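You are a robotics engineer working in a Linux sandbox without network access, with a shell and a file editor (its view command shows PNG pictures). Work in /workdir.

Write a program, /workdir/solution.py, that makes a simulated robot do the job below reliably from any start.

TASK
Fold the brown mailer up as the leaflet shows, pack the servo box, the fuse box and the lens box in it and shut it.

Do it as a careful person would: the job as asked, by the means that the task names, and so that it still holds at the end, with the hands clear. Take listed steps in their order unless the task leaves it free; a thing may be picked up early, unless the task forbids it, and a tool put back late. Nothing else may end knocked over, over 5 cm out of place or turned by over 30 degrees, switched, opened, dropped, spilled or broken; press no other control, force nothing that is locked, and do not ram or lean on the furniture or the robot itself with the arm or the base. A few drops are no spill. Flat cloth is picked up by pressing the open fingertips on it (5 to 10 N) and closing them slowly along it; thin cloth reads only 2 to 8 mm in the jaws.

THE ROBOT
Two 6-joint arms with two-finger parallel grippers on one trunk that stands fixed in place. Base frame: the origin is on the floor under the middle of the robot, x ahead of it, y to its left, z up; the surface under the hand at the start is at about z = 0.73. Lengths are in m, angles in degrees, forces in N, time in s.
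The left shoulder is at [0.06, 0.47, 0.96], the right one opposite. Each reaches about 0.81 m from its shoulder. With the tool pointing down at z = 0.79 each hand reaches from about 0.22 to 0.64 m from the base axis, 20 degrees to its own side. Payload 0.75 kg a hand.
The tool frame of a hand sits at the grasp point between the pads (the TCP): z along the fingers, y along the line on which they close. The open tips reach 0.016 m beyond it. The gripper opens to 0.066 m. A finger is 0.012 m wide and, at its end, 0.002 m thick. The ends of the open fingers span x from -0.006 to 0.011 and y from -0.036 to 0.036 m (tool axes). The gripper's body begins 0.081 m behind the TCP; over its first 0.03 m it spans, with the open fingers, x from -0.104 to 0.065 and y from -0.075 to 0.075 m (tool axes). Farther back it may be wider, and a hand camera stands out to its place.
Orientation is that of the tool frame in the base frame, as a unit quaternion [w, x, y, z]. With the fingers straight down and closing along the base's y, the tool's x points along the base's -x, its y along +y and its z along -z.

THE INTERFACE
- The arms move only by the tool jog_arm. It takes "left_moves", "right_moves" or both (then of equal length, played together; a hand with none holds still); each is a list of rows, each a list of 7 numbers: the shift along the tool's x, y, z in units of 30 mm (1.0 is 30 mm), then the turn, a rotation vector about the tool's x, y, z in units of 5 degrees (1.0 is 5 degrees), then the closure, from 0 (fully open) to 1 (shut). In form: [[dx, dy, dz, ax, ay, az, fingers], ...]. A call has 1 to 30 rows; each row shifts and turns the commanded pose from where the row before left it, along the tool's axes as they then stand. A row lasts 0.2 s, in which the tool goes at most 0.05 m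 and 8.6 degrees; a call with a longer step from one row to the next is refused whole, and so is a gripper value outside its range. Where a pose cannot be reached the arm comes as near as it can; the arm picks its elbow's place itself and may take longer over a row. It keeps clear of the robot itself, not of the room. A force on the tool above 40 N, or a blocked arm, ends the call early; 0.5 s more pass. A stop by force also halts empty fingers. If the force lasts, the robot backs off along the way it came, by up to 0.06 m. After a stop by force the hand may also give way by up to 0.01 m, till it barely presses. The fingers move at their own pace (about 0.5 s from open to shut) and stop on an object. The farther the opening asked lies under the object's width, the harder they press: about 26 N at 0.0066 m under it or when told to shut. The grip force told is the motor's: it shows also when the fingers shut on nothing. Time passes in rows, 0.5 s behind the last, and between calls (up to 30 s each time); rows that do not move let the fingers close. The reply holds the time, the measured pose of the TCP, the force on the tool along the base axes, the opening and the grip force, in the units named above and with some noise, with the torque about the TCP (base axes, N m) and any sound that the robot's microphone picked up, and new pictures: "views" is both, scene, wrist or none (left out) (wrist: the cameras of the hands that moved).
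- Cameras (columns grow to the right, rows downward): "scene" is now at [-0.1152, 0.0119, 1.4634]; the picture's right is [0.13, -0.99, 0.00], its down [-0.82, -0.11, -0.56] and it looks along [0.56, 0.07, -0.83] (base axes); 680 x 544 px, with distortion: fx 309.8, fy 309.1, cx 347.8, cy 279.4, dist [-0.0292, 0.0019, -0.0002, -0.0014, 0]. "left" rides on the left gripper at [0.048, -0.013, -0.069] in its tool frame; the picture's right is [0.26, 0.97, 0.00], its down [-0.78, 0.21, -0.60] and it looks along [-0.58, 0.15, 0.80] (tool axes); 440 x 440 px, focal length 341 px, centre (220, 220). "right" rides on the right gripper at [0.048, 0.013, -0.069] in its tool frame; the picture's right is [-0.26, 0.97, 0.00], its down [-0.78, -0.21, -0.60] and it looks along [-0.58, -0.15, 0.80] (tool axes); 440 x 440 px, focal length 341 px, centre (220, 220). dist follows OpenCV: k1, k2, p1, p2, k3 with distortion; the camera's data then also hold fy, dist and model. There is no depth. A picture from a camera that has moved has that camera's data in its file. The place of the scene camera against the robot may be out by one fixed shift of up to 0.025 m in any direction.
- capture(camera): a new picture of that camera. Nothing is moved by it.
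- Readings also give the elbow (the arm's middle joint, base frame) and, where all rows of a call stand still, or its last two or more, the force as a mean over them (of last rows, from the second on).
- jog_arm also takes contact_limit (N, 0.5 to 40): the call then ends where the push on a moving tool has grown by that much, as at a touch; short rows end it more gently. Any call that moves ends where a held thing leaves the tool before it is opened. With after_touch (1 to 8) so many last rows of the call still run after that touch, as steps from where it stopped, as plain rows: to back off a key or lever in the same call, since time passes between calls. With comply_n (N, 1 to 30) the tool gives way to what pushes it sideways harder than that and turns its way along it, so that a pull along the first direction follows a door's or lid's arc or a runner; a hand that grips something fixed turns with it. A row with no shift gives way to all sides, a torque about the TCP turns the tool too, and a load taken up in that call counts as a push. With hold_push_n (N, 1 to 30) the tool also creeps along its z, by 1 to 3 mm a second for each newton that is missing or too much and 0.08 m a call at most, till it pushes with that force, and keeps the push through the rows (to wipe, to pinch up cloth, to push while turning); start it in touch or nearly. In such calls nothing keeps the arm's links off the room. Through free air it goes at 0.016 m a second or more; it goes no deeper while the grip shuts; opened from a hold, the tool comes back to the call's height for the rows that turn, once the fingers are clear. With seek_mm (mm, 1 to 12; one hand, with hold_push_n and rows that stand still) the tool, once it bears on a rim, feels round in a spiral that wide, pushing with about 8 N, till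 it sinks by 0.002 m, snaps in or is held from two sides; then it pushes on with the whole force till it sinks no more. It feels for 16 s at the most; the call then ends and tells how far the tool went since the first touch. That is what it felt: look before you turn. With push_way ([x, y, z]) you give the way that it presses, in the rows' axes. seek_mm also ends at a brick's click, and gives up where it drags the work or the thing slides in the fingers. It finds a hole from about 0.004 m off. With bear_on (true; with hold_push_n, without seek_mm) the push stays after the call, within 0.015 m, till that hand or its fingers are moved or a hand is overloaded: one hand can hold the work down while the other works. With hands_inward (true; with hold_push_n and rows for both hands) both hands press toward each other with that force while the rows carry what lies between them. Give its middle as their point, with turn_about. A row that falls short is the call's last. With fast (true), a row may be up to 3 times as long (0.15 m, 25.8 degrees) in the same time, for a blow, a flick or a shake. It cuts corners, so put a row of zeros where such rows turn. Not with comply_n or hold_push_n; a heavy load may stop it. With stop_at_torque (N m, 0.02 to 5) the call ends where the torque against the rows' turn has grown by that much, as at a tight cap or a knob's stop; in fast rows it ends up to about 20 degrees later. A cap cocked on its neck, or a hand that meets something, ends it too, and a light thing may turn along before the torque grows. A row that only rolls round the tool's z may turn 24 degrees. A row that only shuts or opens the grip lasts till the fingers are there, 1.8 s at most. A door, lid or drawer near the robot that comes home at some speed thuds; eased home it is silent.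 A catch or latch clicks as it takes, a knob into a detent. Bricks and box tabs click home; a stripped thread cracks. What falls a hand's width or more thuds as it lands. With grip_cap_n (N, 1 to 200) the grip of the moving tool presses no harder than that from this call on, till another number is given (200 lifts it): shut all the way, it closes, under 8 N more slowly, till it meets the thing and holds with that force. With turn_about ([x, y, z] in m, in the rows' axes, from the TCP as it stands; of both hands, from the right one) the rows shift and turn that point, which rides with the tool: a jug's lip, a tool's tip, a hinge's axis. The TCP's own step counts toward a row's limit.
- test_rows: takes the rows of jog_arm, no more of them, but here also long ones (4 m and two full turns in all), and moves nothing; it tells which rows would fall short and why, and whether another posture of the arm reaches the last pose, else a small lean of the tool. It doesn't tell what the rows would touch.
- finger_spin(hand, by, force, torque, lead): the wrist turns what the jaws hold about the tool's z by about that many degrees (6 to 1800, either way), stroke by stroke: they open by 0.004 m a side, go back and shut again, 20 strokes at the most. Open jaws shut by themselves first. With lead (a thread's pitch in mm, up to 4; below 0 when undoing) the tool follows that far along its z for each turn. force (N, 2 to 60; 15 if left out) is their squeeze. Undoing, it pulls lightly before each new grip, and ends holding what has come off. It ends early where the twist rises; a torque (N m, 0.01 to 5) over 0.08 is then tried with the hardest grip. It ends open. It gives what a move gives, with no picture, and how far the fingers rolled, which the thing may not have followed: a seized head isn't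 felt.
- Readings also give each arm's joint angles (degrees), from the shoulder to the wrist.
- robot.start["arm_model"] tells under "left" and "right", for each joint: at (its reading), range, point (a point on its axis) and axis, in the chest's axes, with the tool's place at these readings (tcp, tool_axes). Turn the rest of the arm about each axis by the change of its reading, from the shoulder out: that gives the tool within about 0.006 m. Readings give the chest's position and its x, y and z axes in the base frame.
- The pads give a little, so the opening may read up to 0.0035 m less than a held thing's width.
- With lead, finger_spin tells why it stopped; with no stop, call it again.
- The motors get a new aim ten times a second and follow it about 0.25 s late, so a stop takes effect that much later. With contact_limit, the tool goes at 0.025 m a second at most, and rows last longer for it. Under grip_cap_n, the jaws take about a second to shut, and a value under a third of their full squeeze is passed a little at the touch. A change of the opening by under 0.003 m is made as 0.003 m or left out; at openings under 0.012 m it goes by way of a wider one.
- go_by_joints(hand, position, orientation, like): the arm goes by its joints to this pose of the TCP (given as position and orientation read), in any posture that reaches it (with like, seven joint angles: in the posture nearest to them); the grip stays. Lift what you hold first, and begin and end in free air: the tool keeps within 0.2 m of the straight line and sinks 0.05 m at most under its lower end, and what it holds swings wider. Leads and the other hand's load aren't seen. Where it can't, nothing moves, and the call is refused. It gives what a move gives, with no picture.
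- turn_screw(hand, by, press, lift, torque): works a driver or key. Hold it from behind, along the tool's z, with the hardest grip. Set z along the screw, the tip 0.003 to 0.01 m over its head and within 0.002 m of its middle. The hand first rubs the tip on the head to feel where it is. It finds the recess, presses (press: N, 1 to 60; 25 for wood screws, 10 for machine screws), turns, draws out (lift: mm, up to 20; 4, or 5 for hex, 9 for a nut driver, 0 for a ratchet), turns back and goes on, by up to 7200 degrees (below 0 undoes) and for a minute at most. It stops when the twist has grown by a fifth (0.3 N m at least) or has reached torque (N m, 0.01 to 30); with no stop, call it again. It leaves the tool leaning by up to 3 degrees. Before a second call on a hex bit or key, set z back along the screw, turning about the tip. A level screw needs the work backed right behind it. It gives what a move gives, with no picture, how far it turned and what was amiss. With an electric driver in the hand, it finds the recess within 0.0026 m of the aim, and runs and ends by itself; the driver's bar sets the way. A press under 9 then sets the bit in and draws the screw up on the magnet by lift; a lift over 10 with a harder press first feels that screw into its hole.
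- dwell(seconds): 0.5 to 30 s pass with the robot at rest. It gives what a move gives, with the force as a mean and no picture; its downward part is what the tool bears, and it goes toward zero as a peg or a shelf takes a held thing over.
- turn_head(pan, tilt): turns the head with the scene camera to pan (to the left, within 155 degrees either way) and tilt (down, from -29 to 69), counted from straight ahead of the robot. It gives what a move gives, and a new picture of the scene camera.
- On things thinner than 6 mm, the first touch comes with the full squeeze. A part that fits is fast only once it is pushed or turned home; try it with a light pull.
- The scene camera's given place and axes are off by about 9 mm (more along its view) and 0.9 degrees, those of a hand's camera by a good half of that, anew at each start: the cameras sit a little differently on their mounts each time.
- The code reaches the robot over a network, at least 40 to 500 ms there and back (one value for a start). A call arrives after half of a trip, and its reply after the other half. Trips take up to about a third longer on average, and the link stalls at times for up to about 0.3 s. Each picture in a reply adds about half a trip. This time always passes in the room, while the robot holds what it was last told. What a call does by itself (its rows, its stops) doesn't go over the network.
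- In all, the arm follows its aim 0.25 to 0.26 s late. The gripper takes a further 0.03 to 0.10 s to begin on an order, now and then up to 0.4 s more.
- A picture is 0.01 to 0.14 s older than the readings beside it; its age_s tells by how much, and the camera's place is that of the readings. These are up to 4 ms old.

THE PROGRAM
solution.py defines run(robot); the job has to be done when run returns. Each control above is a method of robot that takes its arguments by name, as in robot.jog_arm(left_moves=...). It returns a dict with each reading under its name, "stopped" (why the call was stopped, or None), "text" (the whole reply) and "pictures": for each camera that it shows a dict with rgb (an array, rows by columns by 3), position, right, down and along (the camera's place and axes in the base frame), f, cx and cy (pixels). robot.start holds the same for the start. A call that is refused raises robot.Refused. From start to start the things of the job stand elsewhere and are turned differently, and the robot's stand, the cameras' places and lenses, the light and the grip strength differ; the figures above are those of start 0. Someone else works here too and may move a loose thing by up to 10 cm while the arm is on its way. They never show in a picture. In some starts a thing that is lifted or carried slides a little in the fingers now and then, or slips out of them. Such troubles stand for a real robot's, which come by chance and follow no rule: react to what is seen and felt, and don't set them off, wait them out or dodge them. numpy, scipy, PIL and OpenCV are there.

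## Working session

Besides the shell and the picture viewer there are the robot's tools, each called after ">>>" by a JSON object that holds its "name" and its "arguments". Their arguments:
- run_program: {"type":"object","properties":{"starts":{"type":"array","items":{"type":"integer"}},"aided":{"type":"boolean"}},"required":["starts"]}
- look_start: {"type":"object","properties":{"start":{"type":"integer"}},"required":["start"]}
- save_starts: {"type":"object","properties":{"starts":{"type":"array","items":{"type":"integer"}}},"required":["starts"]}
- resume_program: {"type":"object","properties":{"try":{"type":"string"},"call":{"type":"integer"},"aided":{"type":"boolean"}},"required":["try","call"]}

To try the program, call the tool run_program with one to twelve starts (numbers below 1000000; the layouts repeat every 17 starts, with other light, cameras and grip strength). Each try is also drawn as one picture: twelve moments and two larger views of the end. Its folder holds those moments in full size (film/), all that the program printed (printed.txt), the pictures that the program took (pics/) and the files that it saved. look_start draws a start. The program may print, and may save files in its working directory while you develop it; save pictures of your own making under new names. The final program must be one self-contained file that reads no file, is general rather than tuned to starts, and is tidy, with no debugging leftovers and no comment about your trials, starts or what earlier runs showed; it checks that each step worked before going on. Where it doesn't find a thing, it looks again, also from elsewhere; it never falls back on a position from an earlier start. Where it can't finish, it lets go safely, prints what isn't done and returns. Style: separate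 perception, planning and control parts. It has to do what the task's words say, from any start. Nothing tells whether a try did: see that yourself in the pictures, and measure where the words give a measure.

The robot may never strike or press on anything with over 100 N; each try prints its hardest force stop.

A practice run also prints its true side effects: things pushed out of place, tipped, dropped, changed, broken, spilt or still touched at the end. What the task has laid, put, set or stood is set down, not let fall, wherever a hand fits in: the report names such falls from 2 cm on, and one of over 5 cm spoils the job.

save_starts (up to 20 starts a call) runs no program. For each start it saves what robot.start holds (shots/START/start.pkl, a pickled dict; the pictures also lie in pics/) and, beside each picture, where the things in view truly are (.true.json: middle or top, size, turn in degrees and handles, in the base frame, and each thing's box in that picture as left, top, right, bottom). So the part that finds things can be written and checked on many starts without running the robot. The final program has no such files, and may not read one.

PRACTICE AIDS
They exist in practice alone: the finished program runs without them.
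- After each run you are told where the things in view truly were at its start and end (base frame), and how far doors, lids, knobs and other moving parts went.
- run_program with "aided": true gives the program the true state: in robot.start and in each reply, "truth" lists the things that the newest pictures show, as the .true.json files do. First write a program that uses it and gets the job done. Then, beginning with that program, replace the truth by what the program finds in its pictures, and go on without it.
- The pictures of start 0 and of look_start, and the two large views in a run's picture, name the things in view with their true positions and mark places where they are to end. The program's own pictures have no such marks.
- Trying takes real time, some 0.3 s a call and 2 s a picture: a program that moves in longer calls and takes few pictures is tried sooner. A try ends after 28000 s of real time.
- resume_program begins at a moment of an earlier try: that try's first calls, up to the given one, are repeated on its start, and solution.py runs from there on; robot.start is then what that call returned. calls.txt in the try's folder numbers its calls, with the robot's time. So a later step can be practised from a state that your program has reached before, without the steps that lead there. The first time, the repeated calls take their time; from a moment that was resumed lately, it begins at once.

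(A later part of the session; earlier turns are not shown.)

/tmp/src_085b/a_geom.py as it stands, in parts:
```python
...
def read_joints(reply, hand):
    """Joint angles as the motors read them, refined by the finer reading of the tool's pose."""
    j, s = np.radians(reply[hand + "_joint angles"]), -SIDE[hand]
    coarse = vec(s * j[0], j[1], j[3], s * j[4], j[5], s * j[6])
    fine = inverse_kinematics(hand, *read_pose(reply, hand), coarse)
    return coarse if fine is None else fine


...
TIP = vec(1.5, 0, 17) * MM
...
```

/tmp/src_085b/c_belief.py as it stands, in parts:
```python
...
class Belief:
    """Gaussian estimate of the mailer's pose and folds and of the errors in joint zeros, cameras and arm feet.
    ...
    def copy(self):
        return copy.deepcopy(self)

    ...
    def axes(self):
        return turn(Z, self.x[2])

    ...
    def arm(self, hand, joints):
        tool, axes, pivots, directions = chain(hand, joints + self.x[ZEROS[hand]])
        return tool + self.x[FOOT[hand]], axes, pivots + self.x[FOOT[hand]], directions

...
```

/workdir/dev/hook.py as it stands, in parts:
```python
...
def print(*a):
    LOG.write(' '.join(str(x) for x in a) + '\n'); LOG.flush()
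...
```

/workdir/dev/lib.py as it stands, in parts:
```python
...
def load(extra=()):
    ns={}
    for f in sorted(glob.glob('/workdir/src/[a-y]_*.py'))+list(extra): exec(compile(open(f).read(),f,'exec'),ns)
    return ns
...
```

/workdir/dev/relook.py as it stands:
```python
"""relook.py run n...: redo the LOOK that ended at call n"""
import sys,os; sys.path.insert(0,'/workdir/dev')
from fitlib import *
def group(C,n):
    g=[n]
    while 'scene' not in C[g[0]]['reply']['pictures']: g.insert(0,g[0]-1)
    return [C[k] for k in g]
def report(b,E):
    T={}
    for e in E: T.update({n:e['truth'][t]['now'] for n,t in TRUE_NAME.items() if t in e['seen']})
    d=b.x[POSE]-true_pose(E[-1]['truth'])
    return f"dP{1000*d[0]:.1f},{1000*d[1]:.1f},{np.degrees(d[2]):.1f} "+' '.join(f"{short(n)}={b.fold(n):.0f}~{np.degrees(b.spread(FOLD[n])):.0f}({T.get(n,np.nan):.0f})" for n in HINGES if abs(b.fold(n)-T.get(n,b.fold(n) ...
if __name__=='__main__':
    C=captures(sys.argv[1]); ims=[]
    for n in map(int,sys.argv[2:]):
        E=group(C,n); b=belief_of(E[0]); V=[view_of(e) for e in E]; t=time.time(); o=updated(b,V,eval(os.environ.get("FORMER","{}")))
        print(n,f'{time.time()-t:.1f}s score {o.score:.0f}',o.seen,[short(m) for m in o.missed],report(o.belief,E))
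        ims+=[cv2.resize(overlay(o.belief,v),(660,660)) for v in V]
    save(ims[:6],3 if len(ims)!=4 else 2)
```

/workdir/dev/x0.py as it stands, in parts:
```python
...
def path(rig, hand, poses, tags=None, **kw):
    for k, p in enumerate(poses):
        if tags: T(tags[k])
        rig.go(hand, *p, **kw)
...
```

```bash
cd /workdir; cat src/c_belief.py
```

```text
# ----------------------------------------------------------------------------
# Perception
# ----------------------------------------------------------------------------

def white_balanced(image):
    """The image with the colour cast of its light, nearly grey parts taken out."""
    pixels = image[::4, ::4].reshape(-1, 3) + 1
    warmth = np.log(pixels[:, 0] / pixels[:, 2])
    grey = pixels[(pixels[:, 1] > 80) & (pixels.max(1) < 245) & (warmth > -0.35) & (warmth < 0.16)]
    return image / np.median(grey / grey[:, 1:2], 0) if len(grey) > 200 else image


class View:
    """A picture with the readings that belong to it."""

    def __init__(self, name, reply):
        picture = reply["pictures"][name]
        self.name, self.rgb = name, np.ascontiguousarray(picture["rgb"])
        self.focal = vec(picture["f"], picture.get("fy", picture["f"]))
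        self.centre = vec(picture["cx"], picture["cy"])
        self.dist = picture.get("dist", np.zeros(5))
        self.position = vec(*picture["position"])
        self.axes = Rotation.from_matrix(np.array([picture[k] for k in ("right", "down", "along")]).T).as_matrix()
        self.joints = {hand: read_joints(reply, hand) for hand in SIDE}
        self.opening = {hand: reply[hand + "_gripper_width"] for hand in SIDE}
        if name in SIDE:
            position, axes = read_pose(reply, name)
            self.position, self.axes = axes.T @ (self.position - position), axes.T @ self.axes
        self.smooth = white_balanced(cv2.GaussianBlur(self.rgb.astype(np.float32), (0, 0), 0.8))

    def imagined(self, joints, opening):
        """The geometry of a view that this hand's camera would have with the arms at other joint angles."""
        view = copy.copy(self)
        view.joints, view.opening = joints, opening
        return view


class Camera:
    """A view's camera at an estimated pose."""

    def __init__(self, view, position, axes):
        self.view, self.position, self.axes = view, position, axes

    def depth(self, points):
        return (points - self.position) @ self.axes[:, 2]

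    def project(self, points):
        local = (points - self.position) @ self.axes
        p = local[..., :2] / np.maximum(local[..., 2:], 0.005)
        k1, k2, p1, p2 = self.view.dist[:4]
        if k1:
            p = np.clip(p, -2, 2)
            x, y, r2 = p[..., 0], p[..., 1], (p * p).sum(-1)
            p = p * (1 + k1 * r2 + k2 * r2 * r2)[..., None] + np.stack(
                [2 * p1 * x * y + p2 * (r2 + 2 * x * x), p1 * (r2 + 2 * y * y) + 2 * p2 * x * y], -1)
        return p * self.view.focal + self.view.centre

    def gradient(self, points, normals):
        """How many pixels along `normals` the points' pictures move for each metre that they move."""
        here = self.project(points)
        return np.stack([((self.project(points + 1e-5 * d) - here) * normals).sum(-1) / 1e-5 for d in (X, Y, Z)], -1)


POSE = slice(0, 3)
FOLD = {name: 3 + k for k, name in enumerate(HINGES)}
ZEROS = {"left": slice(19, 25), "right": slice(25, 31)}
MOUNT = {"left": slice(31, 37), "right": slice(37, 43), "scene": slice(43, 49)}
FOOT = {"left": slice(49, 52), "right": slice(52, 55)}
CALIBRATION, JITTER = slice(19, 55), slice(55, 61)


class Belief:
    """Gaussian estimate of the mailer's pose and folds and of the errors in joint zeros, cameras and arm feet.

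    The last six entries hold the pose error of the one picture that is being fitted.
    """

    def __init__(self):
        self.x = np.zeros(JITTER.stop)
        spread = np.full(JITTER.stop, 1e-4)
        spread[POSE] = 0.3, 0.3, 1.0
        for hand in SIDE:
            spread[ZEROS[hand]] = np.radians([1.2, 0.7, 0.7, 3.5, 2.0, 3.0])
            spread[FOOT[hand]] = 5 * MM, 5 * MM, 2 * MM
            spread[MOUNT[hand]] = [4 * MM] * 3 + [0.007] * 3
        spread[MOUNT["scene"]] = [15 * MM] * 3 + [0.012] * 3
        self.cov = np.diag(spread ** 2)
        self.jitter = np.repeat([0.5 * MM, 0.002], 3)

    def copy(self):
        return copy.deepcopy(self)

    def reset(self, index, value, spread):
        self.x[index] = value
        self.cov[index, :] = 0
        self.cov[:, index] = 0
        self.loosen(index, spread)

    def loosen(self, index, spread):
        extra = np.zeros(len(self.x))
        extra[index] = np.square(spread)
        self.cov += np.diag(extra)

    def spread(self, index):
        return np.sqrt(np.diag(self.cov)[index])

    def expect(self, name, degrees, spread):
        self.reset(FOLD[name], np.radians(degrees), np.radians(spread))

    def knows(self, name):
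        return self.spread(FOLD[name]) < np.radians(3.5)

    def doubt(self, name, spread):
        self.loosen(FOLD[name], np.radians(spread))

    def unsettle(self, slip, creep):
        """Allows for the mailer having slipped (m) and for its raised folds having crept (degrees)."""
        self.loosen(POSE, (slip, slip, slip / 0.12))
        for name in HINGES:
            if any(self.fold(hinge) > 4 for hinge in lineage(name)):
                self.doubt(name, creep)

    def adopt(self, other):
        self.x, self.cov = other.x.copy(), other.cov.copy()

    def end_calibration(self):
        """Holds the robot's errors fixed from now on; what is left of them is put down to the single pictures."""
        self.reset(CALIBRATION, self.x[CALIBRATION], 1e-5)
        self.jitter = 1.6 * self.jitter

    @property
    def origin(self):
        return vec(self.x[0], self.x[1], TABLE)

    @property
    def axes(self):
        return turn(Z, self.x[2])

    def fold(self, name):
        return np.degrees(self.x[FOLD[name]])

    def frames(self, folds=None):
        angles = {name: self.x[k] for name, k in FOLD.items()}
        angles.update({name: np.radians(angle) for name, angle in (folds or {}).items()})
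        return panel_frames(self.origin, self.axes, angles)

    def point(self, u, v, z, panel="floor", folds=None):
        """Where a point of a panel is, given in flat coordinates (mm); `folds` overrides angles."""
        rotation, shift = self.frames(folds)[panel]
        return rotation @ vec(u, v, z) * MM + shift

    def arm(self, hand, joints):
        tool, axes, pivots, directions = chain(hand, joints + self.x[ZEROS[hand]])
        return tool + self.x[FOOT[hand]], axes, pivots + self.x[FOOT[hand]], directions

    def camera(self, view):
        mount, jitter = self.x[MOUNT[view.name]], self.x[JITTER]
        position, axes = view.position + mount[:3], from_rotvec(mount[3:]) @ view.axes
        if view.name in SIDE:
            tool, tool_axes = self.arm(view.name, view.joints[view.name])[:2]
            position, axes = tool + tool_axes @ position, tool_axes @ axes
        return Camera(view, position + jitter[:3], from_rotvec(jitter[3:]) @ axes)

    def jacobian(self, view, panels, points, gradients):
        """Change of measurements with the state, given their gradients in the places of panel points."""
        rows = np.zeros((len(points), len(self.x)))

        def swing(pivot, axis):
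            return (np.cross(axis, points - pivot) * gradients).sum(1)

        rows[:, :2], rows[:, 2] = gradients[:, :2], swing(self.origin, Z)
        frames = self.frames()
        for name, column in FOLD.items():
            moved = np.isin(panels, [p for p in PANELS if name in lineage(p)])
            rotation, shift = frames[name]
            rows[:, column] = moved * swing(rotation @ PANELS[name].hinge + shift, rotation @ PANELS[name].axis)
        eye, carrier = self.camera(view).position, np.eye(3)
        if view.name in SIDE:
            _, carrier, pivots, directions = self.arm(view.name, view.joints[view.name])
            rows[:, ZEROS[view.name]] = -np.stack([swing(*joint) for joint in zip(pivots, directions)], 1)
            rows[:, FOOT[view.name]] = -gradients
        for columns, axes in ((MOUNT[view.name], carrier), (JITTER, np.eye(3))):
            rows[:, columns] = -np.hstack([gradients @ axes, np.cross(points - eye, gradients) @ axes])
        return rows


def card_mask(view):
    """The pixels that have the colour of brown card."""
    red, green, blue = np.moveaxis(np.log(view.smooth + 4), 2, 0)
    warmth = red - blue
    return (warmth > 0.22) & (warmth < 0.95) & (red - green > 0.15 * warmth) & (red - green < 0.62 * warmth)


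def robot_mask(belief, view, spread=20):
    """The pixels that the robot may cover, with all that is black within `spread` pixels of its arms."""
    camera, mask = belief.camera(view), np.zeros(view.rgb.shape[:2], np.uint8)

    def cover(solid):
        between = np.vstack([(solid[:, None] * t + solid * (1 - t)).reshape(-1, 3) for t in (0.2, 0.5, 1)])
        between = between[camera.depth(between) > 0.015]
        if len(between):
            cv2.fillConvexPoly(mask, cv2.convexHull(camera.project(between).astype(np.int32)), 1)

    for hand in SIDE:
        tool, axes, pivots, _ = belief.arm(hand, view.joints[hand])
        for part in both_fingers(FINGER, view.opening[hand]) + ([] if hand == view.name else HAND_BODY):
            cover(tool + part @ axes.T)
        if hand != view.name:
            cover(np.vstack([pivots[k] + box_corners([-30] * 3, [30] * 3) for k in (2, 3)]))
    if spread:
        dark = (view.smooth.max(2) < 75) & ~card_mask(view) & (grown(mask, spread) > 0)
        mask |= cv2.morphologyEx(dark.astype(np.uint8), cv2.MORPH_OPEN, np.ones((7, 7), np.uint8))
    for y in np.arange(-0.6, 0.6, 0.1):
        cover(np.array([(x, y + dy, PLATE_TOP) for x in (0, PLATE_FRONT) for dy in (0, 0.1)]))
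    return grown(mask, 4)


def grown(mask, pixels):
    return cv2.dilate(mask, np.ones((2 * pixels + 1,) * 2, np.uint8))


class TableMap:
    """A grid over the table, seen from above; rows run along x and columns along y."""

    def __init__(self, cell, corner=(0.05, -0.5), size=(0.75, 1.2)):
        self.cell = cell
        rows, columns = np.mgrid[0:int(size[0] / cell), 0:int(size[1] / cell)]
        self.places = vec(*corner) + cell * np.stack([rows, columns], -1)
        self.xs, self.ys = self.places[:, 0, 0], self.places[0, :, 1]

    def sample(self, camera, image, height):
        points = np.dstack([self.places, np.full(self.places.shape[:2], TABLE + height)])
        pixels = np.where(camera.depth(points)[..., None] > 0.03, camera.project(points), -9)
        return cv2.remap(image.astype(np.float32), pixels.astype(np.float32), None, cv2.INTER_LINEAR)


def match_mailer(belief, view, yaws):
    """Where on the table the mailer's shape, folded as believed, best covers the card in a view: x, y and yaw."""
    grid, half, camera = TableMap(4 * MM), 90, belief.camera(view)
    evidence = np.where(robot_mask(belief, view) | (view.smooth.max(2) < 45), 0, np.where(card_mask(view), 1, -1))
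    evidence = np.pad(grid.sample(camera, evidence, 0), half)
    trial, best = belief.copy(), (-np.inf,)
    for trial.x[2] in yaws:
        shape = np.zeros((2 * half + 1,) * 2, np.uint8)
        for name, (rotation, shift) in trial.frames().items():
            rays = PANELS[name].outline @ rotation.T + shift - camera.position
            cast = camera.position + rays * (TABLE - camera.position[2]) / np.minimum(rays[:, 2:], -0.01)
            cv2.fillPoly(shape, [np.round((cast - trial.origin)[:, 1::-1] / grid.cell + half).astype(np.int32)], 1)
        scores = cv2.matchTemplate(evidence, 2 * shape.astype(np.float32) - grown(shape, 6), cv2.TM_CCORR)
        cell = np.unravel_index(np.argmax(scores), scores.shape)
        best = max(best, (scores[cell], *grid.places[cell], trial.x[2]))
    return vec(*best[1:])


Edges = namedtuple("Edges", "panels points pixels normals outline")


def visible_edges(belief, view):
    """The edge pieces that a view should show. On the mailer's outline, the normals point away from the card."""
    camera, frames = belief.camera(view), belief.frames()
    points = np.array([flat @ frames[name][0].T + frames[name][1] for name, flat in zip(EDGE_PANELS, EDGE_POINTS)])
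    pixels, depth = camera.project(points), camera.depth(points[:, 2])
    tangents = pixels[:, -1] - pixels[:, 0]
    keep = ((depth > 0.04) & (np.linalg.norm(tangents, axis=1) > 2.5)
            & np.all((pixels[:, 2] > -30) & (pixels[:, 2] < vec(*view.rgb.shape[1::-1]) + 30), 1))
    panels, points, pixels, depth, tangents = (a[keep] for a in (EDGE_PANELS, points, pixels, depth, tangents))
    middle, pixel_size = points[:, 2], depth[:, None] / view.focal[0]
    across = unit(np.cross(points[:, -1] - points[:, 0], middle - camera.position))
    probes = [middle + side * reach * across for reach in (0.3 * MM, 3 * pixel_size) for side in (-1, 1)]
    ranges, faces = cast_rays(frames, camera.position, np.vstack(probes))
    ranges, faces = ranges.reshape(4, -1), faces.reshape(4, -1, 3)
    empty = np.isinf(ranges)
    unhidden = np.abs(np.minimum(*ranges[:2]) - 1) * depth < 2.5 * MM
    outline = (empty[0] != empty[1]) & np.all(empty[:2] == empty[2:], 0)
    crease = ~empty.any(0) & (np.linalg.norm(faces[0] - faces[1], axis=1) > 0.5) & (pixel_size[:, 0] < 1.1 * MM)
    away = camera.project(middle + np.where(empty[0], -1, 1)[:, None] * MM * across) - pixels[:, 2]
    normals = unit(tangents[:, ::-1] * (-1, 1))
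    normals *= np.sign((away * normals).sum(1))[:, None]
    keep = unhidden & (outline | crease)
    return Edges(*(a[keep] for a in (panels, points, pixels, normals, outline)))


def find_steps(view, mask, edges, reach, count=4):
    """For each edge piece, the offsets of the clearest steps along its normal and their odds of being that edge."""
    offsets = np.arange(-reach - 2.0, reach + 2.1, 0.5)
    line = edges.pixels[:, :, None] + offsets[:, None] * edges.normals[:, None, None]
    where = [line[..., 1], line[..., 0]]
    hidden = map_coordinates(mask, where, order=0, cval=1).any(1)
    red, blue = (map_coordinates(view.smooth[..., k], where, order=1).mean(1) for k in (0, 2))
    signal = np.where(hidden, np.nan, np.where(edges.outline[:, None], red - blue, red))
    fall = np.nan_to_num(signal[:, :-6] - signal[:, 6:])
    fall = np.where(edges.outline[:, None], fall, np.abs(fall))
    before, at, after = fall[:, :-2], fall[:, 1:-1], fall[:, 2:]
    contrast = at / (np.maximum(red[:, 1:-7], red[:, 7:-1]) + 20)
    odds = np.where(edges.outline[:, None], 600 * (contrast - 0.09), 300 * (contrast - 0.05))
    odds = np.clip(odds, 0, np.where(edges.outline, 100, 25)[:, None])
    odds *= (at > before) & (at >= after) & (before > 0) & (after > 0)
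    fine = offsets[4:-4] + 0.25 * (before - after) / np.minimum(before - 2 * at + after, -1e-6)
    best = np.argsort(-odds / (1 + (offsets[4:-4] / reach) ** 2), 1)[:, :count]
    return np.take_along_axis(fine, best, 1), np.take_along_axis(odds, best, 1)


def best_pairing(mean, cov, rows, steps, odds, noise, width=24):
    """Pairs edge pieces with steps by a beam search over Kalman updates: the best mean, covariance and score."""
    means, covs, scores = mean[None], cov[None], np.zeros(1)
    for k in np.argsort(np.einsum("ij,jk,ik->i", rows, cov, rows) / (odds.max(1) + 1e-9)):
        gains = covs @ rows[k]
        variances = (gains @ rows[k] + noise[k] ** 2)[:, None]
        errors = steps[k] - (means @ rows[k])[:, None]
        rewards = np.log(odds[k] + 1e-9) - 0.5 * (np.log(2 * np.pi * variances) + errors ** 2 / variances)
        skip = np.where(rewards.max(1) > 1, -2.0, 0.0)
        options = scores[:, None] + np.column_stack([rewards, skip])
        parents, picks = np.unravel_index(np.argsort(-options, None)[:width], options.shape)
        alive = options[parents, picks] > options.max() - 25
        parents, picks = parents[alive], picks[alive]
        weighted = gains[parents] / variances[parents] * (picks < len(odds[k]))[:, None]
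        means = means[parents] + weighted * errors[parents, np.minimum(picks, len(odds[k]) - 1), None]
        covs = covs[parents] - weighted[:, :, None] * gains[parents, None]
        scores = options[parents, picks]
    return means[0], covs[0], scores[0]


def edge_model(belief, view, edges):
    """How the edges' places (in pixels along their normals) change with the state, and how true the model is."""
    gradients = belief.camera(view).gradient(edges.points[:, 2], edges.normals)
    error = np.where(edges.outline, 0.3, 0.6) * MM * np.linalg.norm(gradients, axis=1)
    return belief.jacobian(view, edges.panels, edges.points[:, 2], gradients), error


def uncovered(mask, edges):
    return ~map_coordinates(mask, edges.pixels.T[::-1], order=0, cval=1).any(0)


Fit = namedtuple("Fit", "belief score merit found missed")


def fit_edges(prior, view, mask, begin):
    """Fits the mailer's edges in a view, setting out from the state `begin`.

    Also gives a score for the edges found, a merit that counts those not found against it, the share of the outline
    that was found, and the panels whose outline was not.
    """
    fit = prior.copy()
    fit.x = begin.copy()
    for slack, limit in ((1.5, 60), (1.0, 40), (0.6, 8), (0.5, 4)):
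        edges = visible_edges(fit, view)
        if len(edges.panels) < 4:
            return Fit(prior, 0, 0, 0, set())
        rows, error = edge_model(fit, view, edges)
        reach = np.clip(3 * np.sqrt(np.einsum("ij,jk,ik->i", rows, prior.cov, rows).max()), 4, limit)
        steps, odds = find_steps(view, mask, edges, np.ceil(reach))
        noise = np.hypot(slack, error)
        change, fit.cov, score = best_pairing(prior.x - fit.x, prior.cov, rows, steps, odds, noise)
        fit.x = fit.x + change
    found = np.any((np.abs(steps - (rows @ change)[:, None]) < 2.5 * noise[:, None]) & (odds > 0), 1)
    merit = score - np.where(edges.outline, 1.5, 0.4) @ (uncovered(mask, edges) & ~found)
    expected = edges.outline & uncovered(mask, edges)
    found, panels = found[expected], edges.panels[expected]
    missed = {name for name in PANELS if (panels == name).sum() >= 4 and found[panels == name].mean() < 0.35}
    return Fit(fit, score, merit, found.mean() if len(found) else 1, missed)


def fit_mailer(belief, view):
    """The best fit of the mailer in a view; folds that are little known are tried from several angles."""
    prior, mask = belief.copy(), robot_mask(belief, view)
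    prior.reset(JITTER, 0, prior.jitter)
    best = fit_edges(prior, view, mask, prior.x)
    for index in FOLD.values():
        base, count = best.belief.x, int(np.degrees(prior.spread(index)) / 7.4)
        for angle in prior.x[index] + np.radians(15) * np.arange(-count, count + 1):
            if count and abs(angle - base[index]) > np.radians(7) and np.radians(-8) < angle < np.radians(135):
                begin = base.copy()
                begin[index] = angle
                best = max(best, fit_edges(prior, view, mask, begin), key=lambda fit: fit.merit)
    best.belief.reset(JITTER, 0, 1e-4)
    return best


def search_mailer(belief, view):
    """The best fit of the mailer in a view when it may lie anywhere on the table."""
    moved = belief.copy()
    moved.reset(POSE, match_mailer(belief, view, np.radians(np.arange(-180, 180, 4))), (0.02, 0.02, 0.1))
    moved.cov[POSE, POSE] += np.diag(np.square([*2 * belief.spread(MOUNT[view.name])[:2], 0]))
    return fit_mailer(moved, view)


def trusted(fit):
    return fit.score > 10 and fit.found >= (0.5 if fit.score > 25 else 0.75)


Outcome = namedtuple("Outcome", "score belief seen missed")


def fit_in_turn(belief, views, score):
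    """Fits several views one after another; `seen` names the cameras whose views fitted."""
    seen, missed = set(), set()
    for view in views:
        fit = fit_mailer(belief, view)
        missed |= fit.missed
        if trusted(fit):
            belief, score, seen = fit.belief, score + max(fit.merit, 0), seen | {view.name}
    return Outcome(score, belief, seen, missed)


def updated(belief, views, former):
    """The best outcome of fitting some views of one moment; the first is the scene camera's.

    The views are tried from the belief as it is, as it would be after a knock, and with the `former` angles of folds
    that were just worked on. Where that leaves something unexplained, they are also tried with the mailer anywhere
    on the table and with the missed panels folded otherwise.
    """
    def best_with(prior, odds):
        outcomes.extend(fit_in_turn(prior, order, odds) for order in [views, views[::-1]][:len(views)])
        return max(outcomes, key=lambda outcome: outcome.score)

    outcomes, knocked = [], belief.copy()
    knocked.unsettle(8 * MM, 5)
    best_with(belief, 0)
    best = best_with(knocked, -8)
    if former:
        unchanged = knocked.copy()
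        for name, angle in former.items():
            unchanged.expect(name, angle, 7)
        best = best_with(unchanged, -12)
    if "scene" not in best.seen:
        fit = search_mailer(knocked, views[0])
        if trusted(fit):
            knocked.reset(POSE, fit.belief.x[POSE], (8 * MM, 8 * MM, 0.07))
            best = best_with(knocked, -12)
    if best.missed:
        knocked.x = best.belief.x.copy()
        for name in {hinge for panel in best.missed for hinge in lineage(panel)}:
            knocked.doubt(name, 30 if name in best.missed and (name in former or not belief.knows(name)) else 7)
        best = best_with(knocked, -14)
    return best


FINGER_EDGES = MM * np.array([np.linspace(a, b, 9)[2:-2] for a, b in (  # the outline of a fingertip as its camera sees it
    ((11.2, 11.25, 0), (9.07, 1.5, 15.5)), ((9.07, 0, 15.5), (-1, 0, 15.5)), ((-1, 0, 15.5), (-6.88, 1.73, 0)))])


def fit_fingers(belief, view):
    """The belief with a hand camera's mount fitted to where the black fingertips appear in its view."""
    fit, mount, offsets = belief.copy(), MOUNT[view.name], np.arange(-24, 24.1, 0.5)
    for noise in (4, 2.5, 2.5):
        tool, axes = fit.arm(view.name, view.joints[view.name])[:2]
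        points, camera = tool + np.vstack(both_fingers(FINGER_EDGES, view.opening[view.name])) @ axes.T, fit.camera(view)
        pixels = camera.project(points)
        normals = unit((pixels[:, -1] - pixels[:, 0])[:, ::-1] * (-1, 1))
        inside = np.repeat(pixels[0::3, 0] + pixels[2::3, -1], 3, 0) / 2
        normals *= np.sign(((pixels[:, 2] - inside) * normals).sum(1))[:, None]
        line = pixels[:, :, None] + offsets[:, None] * normals[:, None, None]
        light = map_coordinates(view.smooth[..., 1], [line[..., 1], line[..., 0]], order=1).mean(1)
        rise = (light[:, 6:] - light[:, :-6]) * (light[:, :-6] < 70)
        peak = np.maximum(rise - 0.6 * rise.max(1, keepdims=True), 1e-9)
        gradients, rows = camera.gradient(points[:, 2], normals), np.zeros((6, len(fit.x)))
        rows[:, mount] = -np.hstack([gradients @ axes, np.cross(points[:, 2] - camera.position, gradients) @ axes])
        steps, odds = (peak @ offsets[3:-3] / peak.sum(1))[:, None], 300 * (rise.max(1, keepdims=True) > 25)
        change, fit.cov, _ = best_pairing(belief.x - fit.x, belief.cov, rows, steps, odds, np.full(6, noise))
        fit.x = fit.x + change
    return fit


def spreads_after(belief, view):
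    """The spreads that the belief would have after a view."""
    edges, cov = visible_edges(belief, view), belief.cov.copy()
    cov[JITTER, JITTER] = np.diag(belief.jitter ** 2)
    rows, error = edge_model(belief, view, edges)
    noise = np.hypot(0.5, error) * np.where(edges.outline, 1.5, 3)
    rows = (rows / noise[:, None])[uncovered(robot_mask(belief, view, 0), edges)]
    return np.sqrt(np.diag(cov - cov @ rows.T @ np.linalg.solve(rows @ cov @ rows.T + np.eye(len(rows)), rows @ cov)))
```

```bash
cd /workdir; grep -h FALSE runs/086_start{2,7,11}/log.txt | cut -c1-220; sed -n 136,146p src/a_geom.py; dev/L 086_start3 215 345 150 | grep -E "^(==|While)|LOOK" | head -60
```

```text
#548 LOOK fold_wall/roll_wall/approach left 0.9s dP6.9,0.1,0.4 lt=87~2(82)! li=54~2(98)! FALSE rbe=88~1(91)! 
#682 LOOK   0.3s dP7.2,1.8,0.5 rt=91~2(86)! ri=81~3(93)! FALSE 
#497 LOOK first_wall/stand_walls/measure right 1.6s dP4.7,3.9,0.0 lbe=86~1(92)! FALSE 
#537 LOOK second_wall/clamp/approach right 0.8s dP4.9,3.6,0.2 lfe=95~2(100)! FALSE lbe=92~2(95)! rt=88~2(81)! FALSE ri=85~2(98)! FALSE 
#750 LOOK crease/crease_lid/approach right 1.1s dP5.4,2.8,0.3 lt=87~3(95)! li=94~3(85)! FALSE rfe=90~3 rbe=90~3 
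#793 LOOK shut/measure right 2.9s dP4.6,2.2,0.6 t=90~4 lfe=90~3 lbe=90~3 lw=90~4 rfe=90~4 rbe=90~4 rw=90~4(103)! FALSE rt=79~2(82)! 
#796 LOOK shut/measure right 4.2s dP3.9,2.7,0.7 t=90~4 lfe=90~3 lbe=90~3 lw=90~4(103)! FALSE lt=85~2(95)! FALSE rfe=90~4 rbe=90~4 rw=90~4(103)! FALSE rt=79~2(82)! 
#503 LOOK first_wall/lift_wall/measure left 4.8s dP1.7,-2.3,-0.0 lt=-9~4 li=43~4(32)! FALSE rfe=91~3(93)! rbe=86~5 rw=1~5 
TIP = vec(1.5, 0, 17) * MM
FULL_OPENING = 0.066
FINGER = np.vstack([box_corners((x0, y0, z), (x1, y1, z))[::2] for z, x0, x1, y0, y1 in (
    (17, -4, 7.5, 0, 1.5), (-33, -19, 23, 5, 25), (-52, -26, 32, 7, 28), (-72, -17, 20, 8, 28))])
HAND_BODY = [box_corners((-20, -75, -95), (22, 75, -71)), box_corners((-42, -22, -130), (32, 22, -92)),
             box_corners((-36, -36, -215), (36, 36, -130)), box_corners((-104, -24, -134), (-42, 24, -92)),
             box_corners((43, -25, -89), (65, 25, -68))]
FINGER_POINTS = surface_points(FINGER, 3 * MM)
BODY_POINTS = np.vstack([surface_points(part, 8 * MM) for part in HAND_BODY])


== 226 t=477 fold the front part M284,3,-1 b=80 ri=19
== 226 t=477 tow the mailer M284,3,-1 b=80 ri=19
#230 LOOK tow/bear_on/approach left 0.8s dP0.1,-3.4,-0.5 
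#237 LOOK tow/bear_on/approach right 0.8s dP0.2,-2.1,-0.6 ri=22~1(19)! 
#251 LOOK lift/keep_in_place/tow left,right 1.1s dP-0.0,-2.0,-0.6 
#254 LOOK anchor/bear_on/approach right 0.8s dP0.5,-2.2,-0.7 
#263 LOOK lift/nip/approach left 0.8s dP0.5,-2.9,-0.5 
#274 LOOK lift/nip/measure left 2.1s dP0.3,-0.8,-0.5 
== 274 t=552 fold the front part M381,3,1 b=76 li=18 ri=19
#277 LOOK lift/nip/approach left 0.9s dP0.3,-1.3,-0.4 
#288 LOOK lift/nip/measure left 2.3s dP0.7,-1.0,-0.6 
== 288 t=579 fold the front part M380,3,1 b=75 ri=19
#291 LOOK lift/nip/approach left 0.9s dP0.6,-1.2,-0.6 
#302 LOOK lift/nip/measure left 2.1s dP1.1,-1.3,-0.6 
== 302 t=605 fold the front part M380,4,1 b=75 ri=19
#305 LOOK lift/nip/approach left 0.9s dP0.7,-1.2,-0.7 
#316 LOOK lift/nip/measure left 2.1s dP1.1,-1.6,-0.4 rbe=2~1(-1)! 
== 316 t=631 fold the front part M381,4,1 b=75 ri=19
#319 LOOK lift/nip/approach left 0.9s dP0.6,-1.3,-0.4 rbe=2~1(-1)! 
#330 LOOK lift/nip/measure left 2.1s dP0.4,-1.2,-0.5 t=1~5 lfe=5~2(0)! lbe=0~6 lw=3~6 li=19~5 rbe=4~2(-1)! rw=-0~3 
== 330 t=656 fold the front part M381,4,1 b=75 ri=19
#333 LOOK lift/nip/approach left 1.5s dP0.3,-1.4,-0.4 t=2~5 lfe=4~2(0)! lbe=0~6 lw=3~6 rbe=3~2(-1)! rw=-0~3 
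#344 LOOK lift/nip/measure left 3.5s dP0.7,-1.2,-0.5 t=3~5 lfe=4~1(0)! lbe=0~6 lw=3~6 rbe=2~1(-1)! 
```

```bash
cd /workdir; sed -n 40,82p src/g_poses.py; dev/L 086_start3 260 288 170; for s in 2 6 7 9 11 15; do echo "-- $s"; grep -E "^== .*(fold the front part|STEP turn|inner part|wing part|STEP raise)" runs/086_start$s/log.txt | cut -c1-110; done
```

```text
Nip = namedtuple("Nip", "panel spot finger tilt roll gap push squeeze")
NIP_LEVEL = -3.6  # the roll at which one finger stands on the card and the other just bears on the table


def nip_for(hand, part):
    """How a hand creases up a flat panel; `finger` is the one that stands on the card."""
    s = SIDE[hand]
    return {"inner": Nip(hand + " inner", (0, 216 * s), -s, 0, 42, 5, 15, 6),
            "wing": Nip(hand + " wing", (184, 132.4 * s), -s, -28, 33, 8, 15, 6),
            "front": Nip("front", (-115.7, -35 * s), s, -25, 40, 3.5, 19, 12)}[part]


def nip_axes(outward, nip, roll):
    closing = -nip.finger * outward
    upright = np.array([np.cross(closing, -Z), closing, -Z]).T
    return rot(np.cross(outward, Z), roll) @ rot(closing, nip.tilt) @ upright


def tilt_rise(nip):
    """How much higher the middle of a tilted fingertip is than its lower corner."""
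    return 5.75 * MM * abs(np.sin(np.radians(nip.tilt)))


def nip_pose(belief, nip, roll, opening=FULL_OPENING):
    """One finger stands on the card behind a hinge, the other at the panel's edge; a roll lifts that edge."""
    outward = belief.axes @ PANELS[nip.panel].outward
    foot = belief.point(*nip.spot, 3.3) - (FULL_OPENING - nip.gap * MM) * outward
    rise = tilt_rise(nip) + 2.5 * MM * np.sin(np.radians(roll))
    return at_tip(foot + Z * rise, nip_axes(outward, nip, roll), grip_for(opening / MM), nip.finger)


def curl_pose(belief, nip, start, angle):
    """The outer finger of the nip, turning the front wall over from the angle `start`."""
    inward = belief.axes @ X
    roll, tilt, under = (np.interp(angle, (55, 90), ends)
                         for ends in ((0, -12), (nip.tilt, -18), (59 * np.sin(np.radians(start)) - 4, 21)))
    downward, nip = rot(belief.axes @ Y, max(angle, 84 + roll)) @ inward, nip._replace(tilt=tilt)
    point = belief.point(*nip.spot, 0, "front", {"front": angle}) + under * MM * downward
    grip = np.interp(angle, (min(start, 70), 80), (0, 0.5))
    return at_tip(point + Z * tilt_rise(nip), nip_axes(-inward, nip, roll), grip, -nip.finger)


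#260 nip/approach/travel l:-53,38,65 e37,57,-3 F-5,6,2 w65.6/0 | M379,3,1 b=76 ri=19
#261 nip/approach/travel l:-89,-19,69 e-1,-1,1 F-4,6,2 w65.6/0 | M379,3,1 b=76 ri=19
#263 LOOK lift/nip/approach left 0.8s dP0.5,-2.9,-0.5 
#264 lift/nip/approach l:-87,-34,13 e-1,1,1 F-2,6,2 w65.6/0 | M379,3,1 b=76 ri=19
#265 lift/nip/land l:-87,-35,4 e-1,1,1 F-4,7,4 w65.6/0 | M379,3,1 b=76 ri=19
#266 lift/nip/press l:-86,-34,4 e-1,2,0 F3,-7,7 w65.3/0 | M379,3,1 b=76 ri=19
#267 lift/nip/press l:-87,-33,4 e-1,3,0 F3,-7,17 w65.4/0 | M379,3,1 b=76 ri=19
#268 lift/nip l:-86,-32,3 e-3,3,-0 F2,-7,18 w60.5/3 | M379,3,1 b=76 ri=19
#269 lift/nip/grip l:-86,-32,3 e-3,3,-0 F3,-8,17 w60.5/3 | M379,3,1 b=76 ri=19
   near l:l=1 l:t=1
#270 lift/nip l:-69,-30,13 e7,5,-14 F1,-3,11 w30.6/0 | M379,3,1 b=76 ri=19
   near l:t=-0
#271 lift/nip l:-86,-35,29 e-1,0,0 F7,-7,-4 w65.8/0 | M381,3,1 b=75 ri=19
#272 measure/visit_vantage/travel l:-95,147,83 e-0,1,1 F6,-5,-3 w65.8/0 | M381,3,1 b=75 li=18 ri=19
#274 LOOK lift/nip/measure left 2.1s dP0.3,-0.8,-0.5 
== 274 t=552 fold the front part M381,3,1 b=76 li=18 ri=19
#275 nip/approach/travel l:-89,-19,69 e-0,-1,1 F-3,8,2 w65.8/0 | M381,3,1 b=75 ri=19
#277 LOOK lift/nip/approach left 0.9s dP0.3,-1.3,-0.4 
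#278 lift/nip/approach l:-88,-34,11 e-1,1,-1 F-3,6,2 w65.8/0 | M381,3,1 b=75 ri=19
#279 lift/nip/land l:-86,-36,4 e-1,0,1 F-4,5,4 w65.8/0 | M381,3,1 b=75 ri=19
#280 lift/nip/press l:-84,-35,4 e0,1,0 F1,-4,9 w65.3/0 | M381,3,1 b=75 ri=19
#281 lift/nip/press l:-84,-34,4 e1,2,0 F5,-10,15 w65.1/0 | M381,3,1 b=75 ri=19
#282 lift/nip l:-86,-33,3 e-3,2,-0 F4,-10,17 w60.5/4 | M381,3,1 b=75 ri=19
#283 lift/nip/grip l:-86,-32,3 e-3,2,-0 F4,-10,16 w60.3/4 | M381,3,1 b=75 ri=19
   near l:l=3 l:t=-1
#284 lift/nip l:-65,-25,9 e11,10,-17 F0,0,9 w17.8/0 | M380,3,1 b=75 ri=19
   near l:t=-1
#285 lift/nip l:-86,-35,29 e-0,0,1 F6,-8,-5 w65.9/0 | M380,3,1 b=75 ri=19
#286 measure/visit_vantage/travel l:-125,107,135 e1,2,0 F4,-7,-1 w65.9/0 | M380,3,1 b=75 li=18 ri=19
#288 LOOK lift/nip/measure left 2.3s dP0.7,-1.0,-0.6 
== 288 t=579 fold the front part M380,3,1 b=75 ri=19
-- 2
== 163 t=353 fold the right inner part M276,-17,-1 
== 179 t=389 fold the right inner part M279,-7,-2 ri=17
== 194 t=422 fold the left inner part M281,0,-1 ri=29
== 210 t=460 STEP raise the back wall M282,-5,-2 li=20 ri=29
== 210 t=460 fold the left wing part M282,-5,-2 li=20 ri=29
== 266 t=635 STEP raise the front wall M274,-4,1 b=80 lw=2 ri=28
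== 283 t=677 fold the front part M275,-5,1 b=80 ri=28
== 332 t=774 fold the front part M374,-19,0 f=18 b=76 ri=28
== 347 t=806 fold the front part M374,-19,0 f=31 b=76 ri=28
== 367 t=859 STEP turn the ears in M379,-21,-1 f=82 b=76 ri=28
-- 6
== 119 t=224 fold the right inner part M279,-2,-1 
== 136 t=259 fold the left inner part M282,6,-1 ri=19
== 153 t=297 fold the left inner part M284,-4,-1 li=15 ri=19
== 168 t=327 STEP raise the back wall M284,-5,-1 li=26 ri=19
== 168 t=327 fold the left wing part M284,-5,-1 li=26 ri=19
== 224 t=486 STEP raise the front wall M276,-4,3 b=80 lw=2 ri=16
== 228 t=499 fold the front part M276,-4,3 b=80 li=25 ri=16
== 279 t=586 fold the front part M376,-5,0 f=17 b=76 ri=16
== 294 t=611 fold the front part M376,-5,0 f=30 b=75 ri=16
== 313 t=654 STEP turn the ears in M387,-6,-3 f=78 b=75 ri=16
-- 7
== 148 t=292 fold the left inner part M280,-67,1 
== 163 t=317 fold the right inner part M283,-74,1 li=20
== 180 t=357 fold the right inner part M284,-63,0 ri=14
== 197 t=394 STEP raise the back wall M286,-58,0 ri=27
== 197 t=394 fold the right wing part M286,-58,0 ri=27
== 255 t=571 STEP raise the front wall M277,-59,-3 b=80 li=16 rw=2
== 262 t=590 fold the front part M276,-59,-3 b=80 li=16 rw=2 ri=26
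== 310 t=676 fold the front part M374,-66,-1 b=76 li=16 ri=26
== 325 t=704 fold the front part M375,-66,-1 f=17 b=76 li=16 ri=26
== 340 t=732 fold the front part M375,-66,0 f=30 b=75 li=16 ri=25
== 360 t=782 STEP turn the ears in M387,-64,3 f=78 b=75 li=16
== 687 t=1645 fold the left wing part M386,-63,1 f=90 b=89 t=60 lo=90 lt=80 li=99 ro=90 rt=82 ri=98
== 707 t=1703 fold the right wing part M386,-63,1 f=90 b=89 lfe=90 lo=90 lt=80 li=99 ro=90 rt=82 ri=98
-- 9
== 159 t=293 fold the right inner part M275,0,0 
== 175 t=324 fold the left inner part M278,8,0 ri=19
== 191 t=360 fold the left inner part M281,-3,1 li=14 ri=19
== 206 t=391 STEP raise the back wall M280,-10,0 li=23 ri=19
== 206 t=391 fold the left wing part M280,-10,0 li=23 ri=19
== 263 t=552 STEP raise the front wall M274,-11,2 b=80 lw=2 ri=15
== 265 t=562 fold the front part M274,-11,2 b=80 ri=15
== 315 t=645 fold the front part M374,-2,0 b=75 li=22 ri=15
== 330 t=672 fold the front part M374,-2,0 f=19 b=75 ri=15
== 345 t=694 fold the front part M374,-2,0 f=30 b=75 ri=15
== 364 t=735 STEP turn the ears in M388,-5,-4 f=76 b=75 ri=15
-- 11
== 152 t=307 fold the right inner part M281,70,0 
== 168 t=340 fold the left inner part M283,76,0 ri=19
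== 184 t=376 fold the left inner part M283,68,-1 li=19
== 199 t=406 STEP raise the back wall M283,59,-1 li=30
== 199 t=406 fold the left wing part M283,59,-1 li=30
== 256 t=577 STEP raise the front wall M277,55,1 b=80 lw=2 ri=15
== 260 t=590 fold the front part M277,55,1 b=80 ri=15
== 311 t=682 fold the front part M379,65,0 f=18 b=76 li=29 ri=15
== 326 t=710 fold the front part M378,65,0 f=30 b=75 ri=15
== 345 t=760 STEP turn the ears in M391,65,-4 f=76 b=75 ri=14
-- 15
== 121 t=241 fold the right inner part M260,21,-2 
== 137 t=272 fold the right inner part M261,30,-2 ri=15
== 152 t=299 fold the left inner part M263,37,-2 ri=27
== 169 t=336 fold the left inner part M264,30,-2 li=19
== 185 t=367 STEP raise the back wall M262,23,-3 li=30 ri=27
== 185 t=367 fold the left wing part M262,23,-3 li=30 ri=27
== 241 t=527 STEP raise the front wall M254,22,0 b=78 lw=2 ri=27
== 245 t=539 fold the front part M254,22,0 b=78 lw=2 li=29 ri=27
== 295 t=619 fold the front part M369,20,-1 b=73 li=28 ri=26
== 310 t=645 fold the front part M369,20,-1 f=19 b=73 li=28 ri=26
== 325 t=672 fold the front part M369,20,-1 f=33 b=73 ri=26
== 344 t=713 STEP turn the ears in M382,18,-4 f=76 b=73 li=28 ri=26
```

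```bash
cd /workdir; for r in 086_start2 086_start3 086_start6 086_start7 086_start9 086_start11 086_start15 085_start5; do echo "-- $r"; grep -A2 -E "lift/nip/grip" runs/$r/log.txt | grep -v "near\|^--" | head -6 | grep -E "nip" | cut -c1-130; grep -m1 -E "LOOK lift/nip/approach" runs/$r/log.txt | cut -c1-100; done
```

```text
-- 086_start2
#326 lift/nip/grip l:-87,-30,3 e-4,4,-0 F4,-10,13 w58.5/6 | M374,-19,0 b=76 ri=28
#327 lift/nip l:-79,-29,22 e-4,6,-4 F-9,13,27 w55.1/11 | M374,-19,0 f=41 b=76 ri=28
#341 lift/nip/grip l:-84,-30,3 e-1,5,-0 F4,-9,13 w54.8/6 | M374,-19,0 f=19 b=76 ri=28
#342 lift/nip l:-77,-29,20 e-3,5,-4 F-1,5,26 w51.4/10 | M374,-19,0 f=62 b=76 ri=28
#320 LOOK lift/nip/approach left 0.8s dP6.0,1.2,0.5 
-- 086_start3
#269 lift/nip/grip l:-86,-32,3 e-3,3,-0 F3,-8,17 w60.5/3 | M379,3,1 b=76 ri=19
#270 lift/nip l:-69,-30,13 e7,5,-14 F1,-3,11 w30.6/0 | M379,3,1 b=76 ri=19
#283 lift/nip/grip l:-86,-32,3 e-3,2,-0 F4,-10,16 w60.3/4 | M381,3,1 b=75 ri=19
#284 lift/nip l:-65,-25,9 e11,10,-17 F0,0,9 w17.8/0 | M380,3,1 b=75 ri=19
#297 lift/nip/grip l:-87,-31,3 e-4,3,-1 F4,-10,15 w57.3/8 | M380,3,1 b=75 ri=19
#298 lift/nip l:-67,-21,4 e7,14,-22 F-0,2,8 w0.0/26 | M380,4,1 b=75 ri=19
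#263 LOOK lift/nip/approach left 0.8s dP0.5,-2.9,-0.5 
-- 086_start6
#273 lift/nip/grip l:-85,-33,3 e-2,2,-0 F2,-5,19 w60.5/6 | M376,-5,0 b=76 ri=16
#274 lift/nip l:-78,-31,22 e-2,4,-5 F-8,10,23 w55.4/12 | M376,-5,0 f=40 b=76 ri=16
#288 lift/nip/grip l:-85,-27,3 e-1,7,-0 F4,-4,12 w54.3/4 | M376,-5,0 f=18 b=76 ri=16
#289 lift/nip l:-76,-32,21 e-2,3,-4 F-9,11,23 w51.1/12 | M376,-5,0 f=62 b=76 ri=16
#267 LOOK lift/nip/approach left 0.9s dP4.3,4.0,0.3 
-- 086_start7
#305 lift/nip/grip r:-86,33,4 e-3,-2,0 F-1,-1,24 w60.3/4 | M375,-66,-1 b=76 li=16
#306 lift/nip r:-67,29,11 e9,-6,-15 F0,2,11 w22.0/0 | M375,-66,-1 b=76 li=16
#319 lift/nip/grip r:-86,34,4 e-2,-1,0 F1,3,23 w60.9/5 | M374,-66,-1 b=76 li=16
#320 lift/nip r:-78,33,23 e-2,-1,-4 F-8,-10,26 w55.7/10 | M374,-66,-1 f=40 b=76 li=16
#334 lift/nip/grip r:-84,32,4 e-1,-3,1 F-0,-1,22 w56.3/5 | M375,-66,-1 f=17 b=76 li=16
#335 lift/nip r:-76,33,21 e-1,-2,-4 F-8,-10,26 w51.6/12 | M374,-66,-1 f=62 b=76 li=16
#299 LOOK lift/nip/approach right 0.8s dP3.5,3.3,0.1 
-- 086_start9
#310 lift/nip/grip l:-87,-31,1 e-4,3,-2 F4,-10,12 w57.5/6 | M374,-2,0 b=76 ri=15
#311 lift/nip l:-66,-28,10 e9,7,-15 F5,-8,9 w19.4/0 | M373,-2,0 f=3 b=76 ri=15
#324 lift/nip/grip l:-87,-30,1 e-3,5,-2 F6,-10,10 w57.1/5 | M374,-2,0 f=4 b=75 ri=15
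#325 lift/nip l:-78,-30,23 e-3,4,-3 F-9,13,26 w54.7/10 | M374,-2,0 f=45 b=75 ri=15
#339 lift/nip/grip l:-84,-28,2 e-0,7,-2 F2,-4,20 w53.6/7 | M374,-2,0 f=19 b=75 ri=15
#340 lift/nip l:-75,-29,21 e-2,5,-3 F-10,13,26 w50.8/10 | M374,-2,0 f=63 b=75 ri=15
#304 LOOK lift/nip/approach left 0.8s dP4.0,1.3,0.0 
-- 086_start11
#305 lift/nip/grip l:-87,-32,2 e-4,3,-2 F-0,-1,16 w57.3/6 | M379,65,0 b=76 ri=15
#306 lift/nip l:-78,-32,22 e-3,2,-3 F-11,12,26 w55.6/11 | M379,65,0 f=42 b=76 ri=15
#320 lift/nip/grip l:-85,-31,2 e-2,4,-2 F-3,4,20 w54.0/6 | M378,65,0 f=18 b=75 ri=15
#321 lift/nip l:-76,-31,21 e-2,4,-4 F-8,9,24 w51.4/10 | M378,65,0 f=62 b=75 ri=15
#299 LOOK lift/nip/approach left 0.9s dP0.2,-2.7,-0.1 ri=12~1(15)! 
-- 086_start15
#290 lift/nip/grip l:-85,-32,4 e-1,3,0 F-3,4,22 w62.8/6 | M369,20,-1 b=73 ri=26
#291 lift/nip l:-67,-23,8 e10,11,-19 F-0,2,9 w8.5/0 | M369,20,-1 f=2 b=73 ri=26
#304 lift/nip/grip l:-85,-32,4 e-2,3,0 F2,-6,17 w61.6/4 | M369,20,-1 f=4 b=73 ri=26
#305 lift/nip l:-79,-31,23 e-2,4,-4 F-9,10,24 w55.4/12 | M369,20,-1 f=44 b=73 ri=26
#306 lift/nip l:-85,-31,14 e-5,3,-1 F1,-2,9 w55.6/7 | M369,20,-1 f=24 b=73 ri=26
#319 lift/nip/grip l:-84,-33,4 e-0,2,0 F0,0,19 w55.4/3 | M369,20,-1 f=20 b=73 ri=26
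#284 LOOK lift/nip/approach left 0.9s dP10.2,4.3,0.5 
-- 085_start5
#267 lift/nip/grip l:-85,-33,2 e-2,1,-2 F-3,4,22 w60.7/7 | M373,-3,0 b=75 ri=26
#268 lift/nip l:-62,-24,6 e14,11,-21 F4,-3,7 w3.3/0 | M372,-3,0 f=3 b=75 ri=26
#281 lift/nip/grip l:-85,-32,2 e-2,2,-2 F-0,-1,18 w60.3/6 | M372,-3,0 f=4 b=75 ri=26
#282 lift/nip l:-79,-32,22 e-2,3,-5 F-10,13,26 w55.9/12 | M372,-3,0 f=44 b=75 ri=26
#296 lift/nip/grip l:-82,-34,2 e1,1,-2 F0,-3,19 w56.6/6 | M373,-3,0 f=19 b=75 ri=26
#297 lift/nip l:-76,-33,20 e-1,1,-5 F-7,9,23 w50.0/12 | M373,-3,0 f=64 b=75 ri=26
#261 LOOK lift/nip/approach left 0.7s dP7.4,2.7,0.7 ri=23~1(26)! 
```

```bash
cd /workdir; export OMP_NUM_THREADS=1; python3 dev/relook.py 086_start3 263 274 2>&1 | cut -c1-200; cat > /tmp/ft.py <<'E'
import sys; sys.path.insert(0,'/workdir/dev')
from fitlib import *
for r in sys.argv[1:]:
    d=sorted(glob.glob(f'/workdir/runs/{r}*'))[0]; L=pickle.load(open(d+'/log.pkl','rb'))
    for e in L:
        if e['tag'].startswith('lift/nip/') and e['tag'].split('/')[-1] in ('land','press','grip'):
            h='left' if 'left' in e['arms'] else 'right'
            b=Belief(); b.x=e['x'].copy(); p,ax=b.arm(h,read_joints(e['reply'],h))[:2]; w=e['reply'][h+'_gripper_width']
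            t=[1000*b.axes.T@(p+ax@(TIP+Y*f*w/2)-b.origin) for f in (1,-1)]
            print(r,e['n'],e['tag'][9:],np.round(t[0],1),np.round(t[1],1),np.round(e['reply'][h+'_wrist_torque'],2))
            if e['tag'].endswith('grip'): break
E
python3 /tmp/ft.py 086_start2 086_start3 086_start6 086_start9 086_start11 086_start15
```

```text
263 0.8s score 179 {'scene', 'left'} [] dP0.5,-2.9,-0.5 
274 1.5s score 279 {'scene', 'left'} [] dP0.4,-0.8,-0.5 
086_start2 322 land [-52.5 -34.3   6.6] [-118.3  -34.6    2.4] [ 0.06  0.14 -0.04]
086_start2 323 press [-52.5 -32.9   5.4] [-117.9  -34.8    2.3] [-0.1   0.18  0.02]
086_start2 324 press [-52.8 -32.    4.8] [-117.8  -34.7    2.3] [-0.46 -0.22  0.07]
086_start2 326 grip [-58.  -29.7   4.5] [-116.4  -30.8    2.3] [-0.17 -0.42 -0.02]
086_start3 265 land [-53.9 -35.5   6.5] [-119.4  -35.3    2.3] [ 0.1   0.05 -0.15]
086_start3 266 press [-53.8 -33.3   5.4] [-119.1  -34.8    2.5] [-0.02  0.15  0.1 ]
086_start3 267 press [-54.  -32.4   4.9] [-119.3  -34.5    2.5] [-0.3  -0.41  0.12]
086_start3 269 grip [-55.6 -31.1   4.5] [-116.1  -32.4    2.2] [-0.18 -0.45  0.05]
086_start6 269 land [-53.1 -36.9   7. ] [-119.   -36.5    2.7] [ 0.12  0.09 -0.02]
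086_start6 270 press [-53.4 -34.4   5.4] [-118.6  -36.5    2.4] [-0.25  0.02  0.16]
086_start6 271 press [-53.5 -33.8   4.9] [-118.7  -36.     2.2] [-0.39 -0.47  0.15]
086_start6 273 grip [-54.7 -32.3   4.5] [-115.1  -33.1    2.2] [ 0.06 -0.59 -0.03]
086_start9 306 land [-53.2 -36.8   4.9] [-118.6  -36.4    0.7] [0.1  0.05 0.03]
086_start9 307 press [-53.6 -34.6   3.5] [-118.9  -36.1    0.6] [-0.14  0.09  0.07]
086_start9 308 press [-53.5 -34.2   3.3] [-118.5  -36.1    0.7] [-0.38 -0.21  0.08]
086_start9 310 grip [-58.2 -31.1   2.5] [-115.7  -31.7    0.4] [-0.09 -0.31 -0.06]
086_start11 301 land [-52.8 -36.2   6.2] [-118.7  -36.2    1.8] [ 0.08  0.1  -0.02]
086_start11 302 press [-53.7 -34.8   4.4] [-119.   -36.1    1.2] [-0.08  0.01  0.08]
086_start11 303 press [-54.3 -33.7   3.5] [-119.7  -35.6    1.2] [-0.23 -0.11  0.16]
086_start11 305 grip [-58.3 -32.1   2.9] [-115.6  -32.5    1. ] [-0.08 -0.47  0.08]
086_start15 286 land [-51.9 -35.    6.5] [-117.6  -35.     2.8] [0.   0.   0.01]
086_start15 287 press [-52.  -33.    5.4] [-117.2  -34.8    2.6] [-0.21  0.03  0.17]
086_start15 288 press [-52.3 -31.9   4.9] [-117.8  -33.9    2.6] [-0.31 -0.52  0.02]
086_start15 290 grip [-53.3 -31.8   4.6] [-116.   -32.4    2.7] [-0.01 -0.9   0.3 ]
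```

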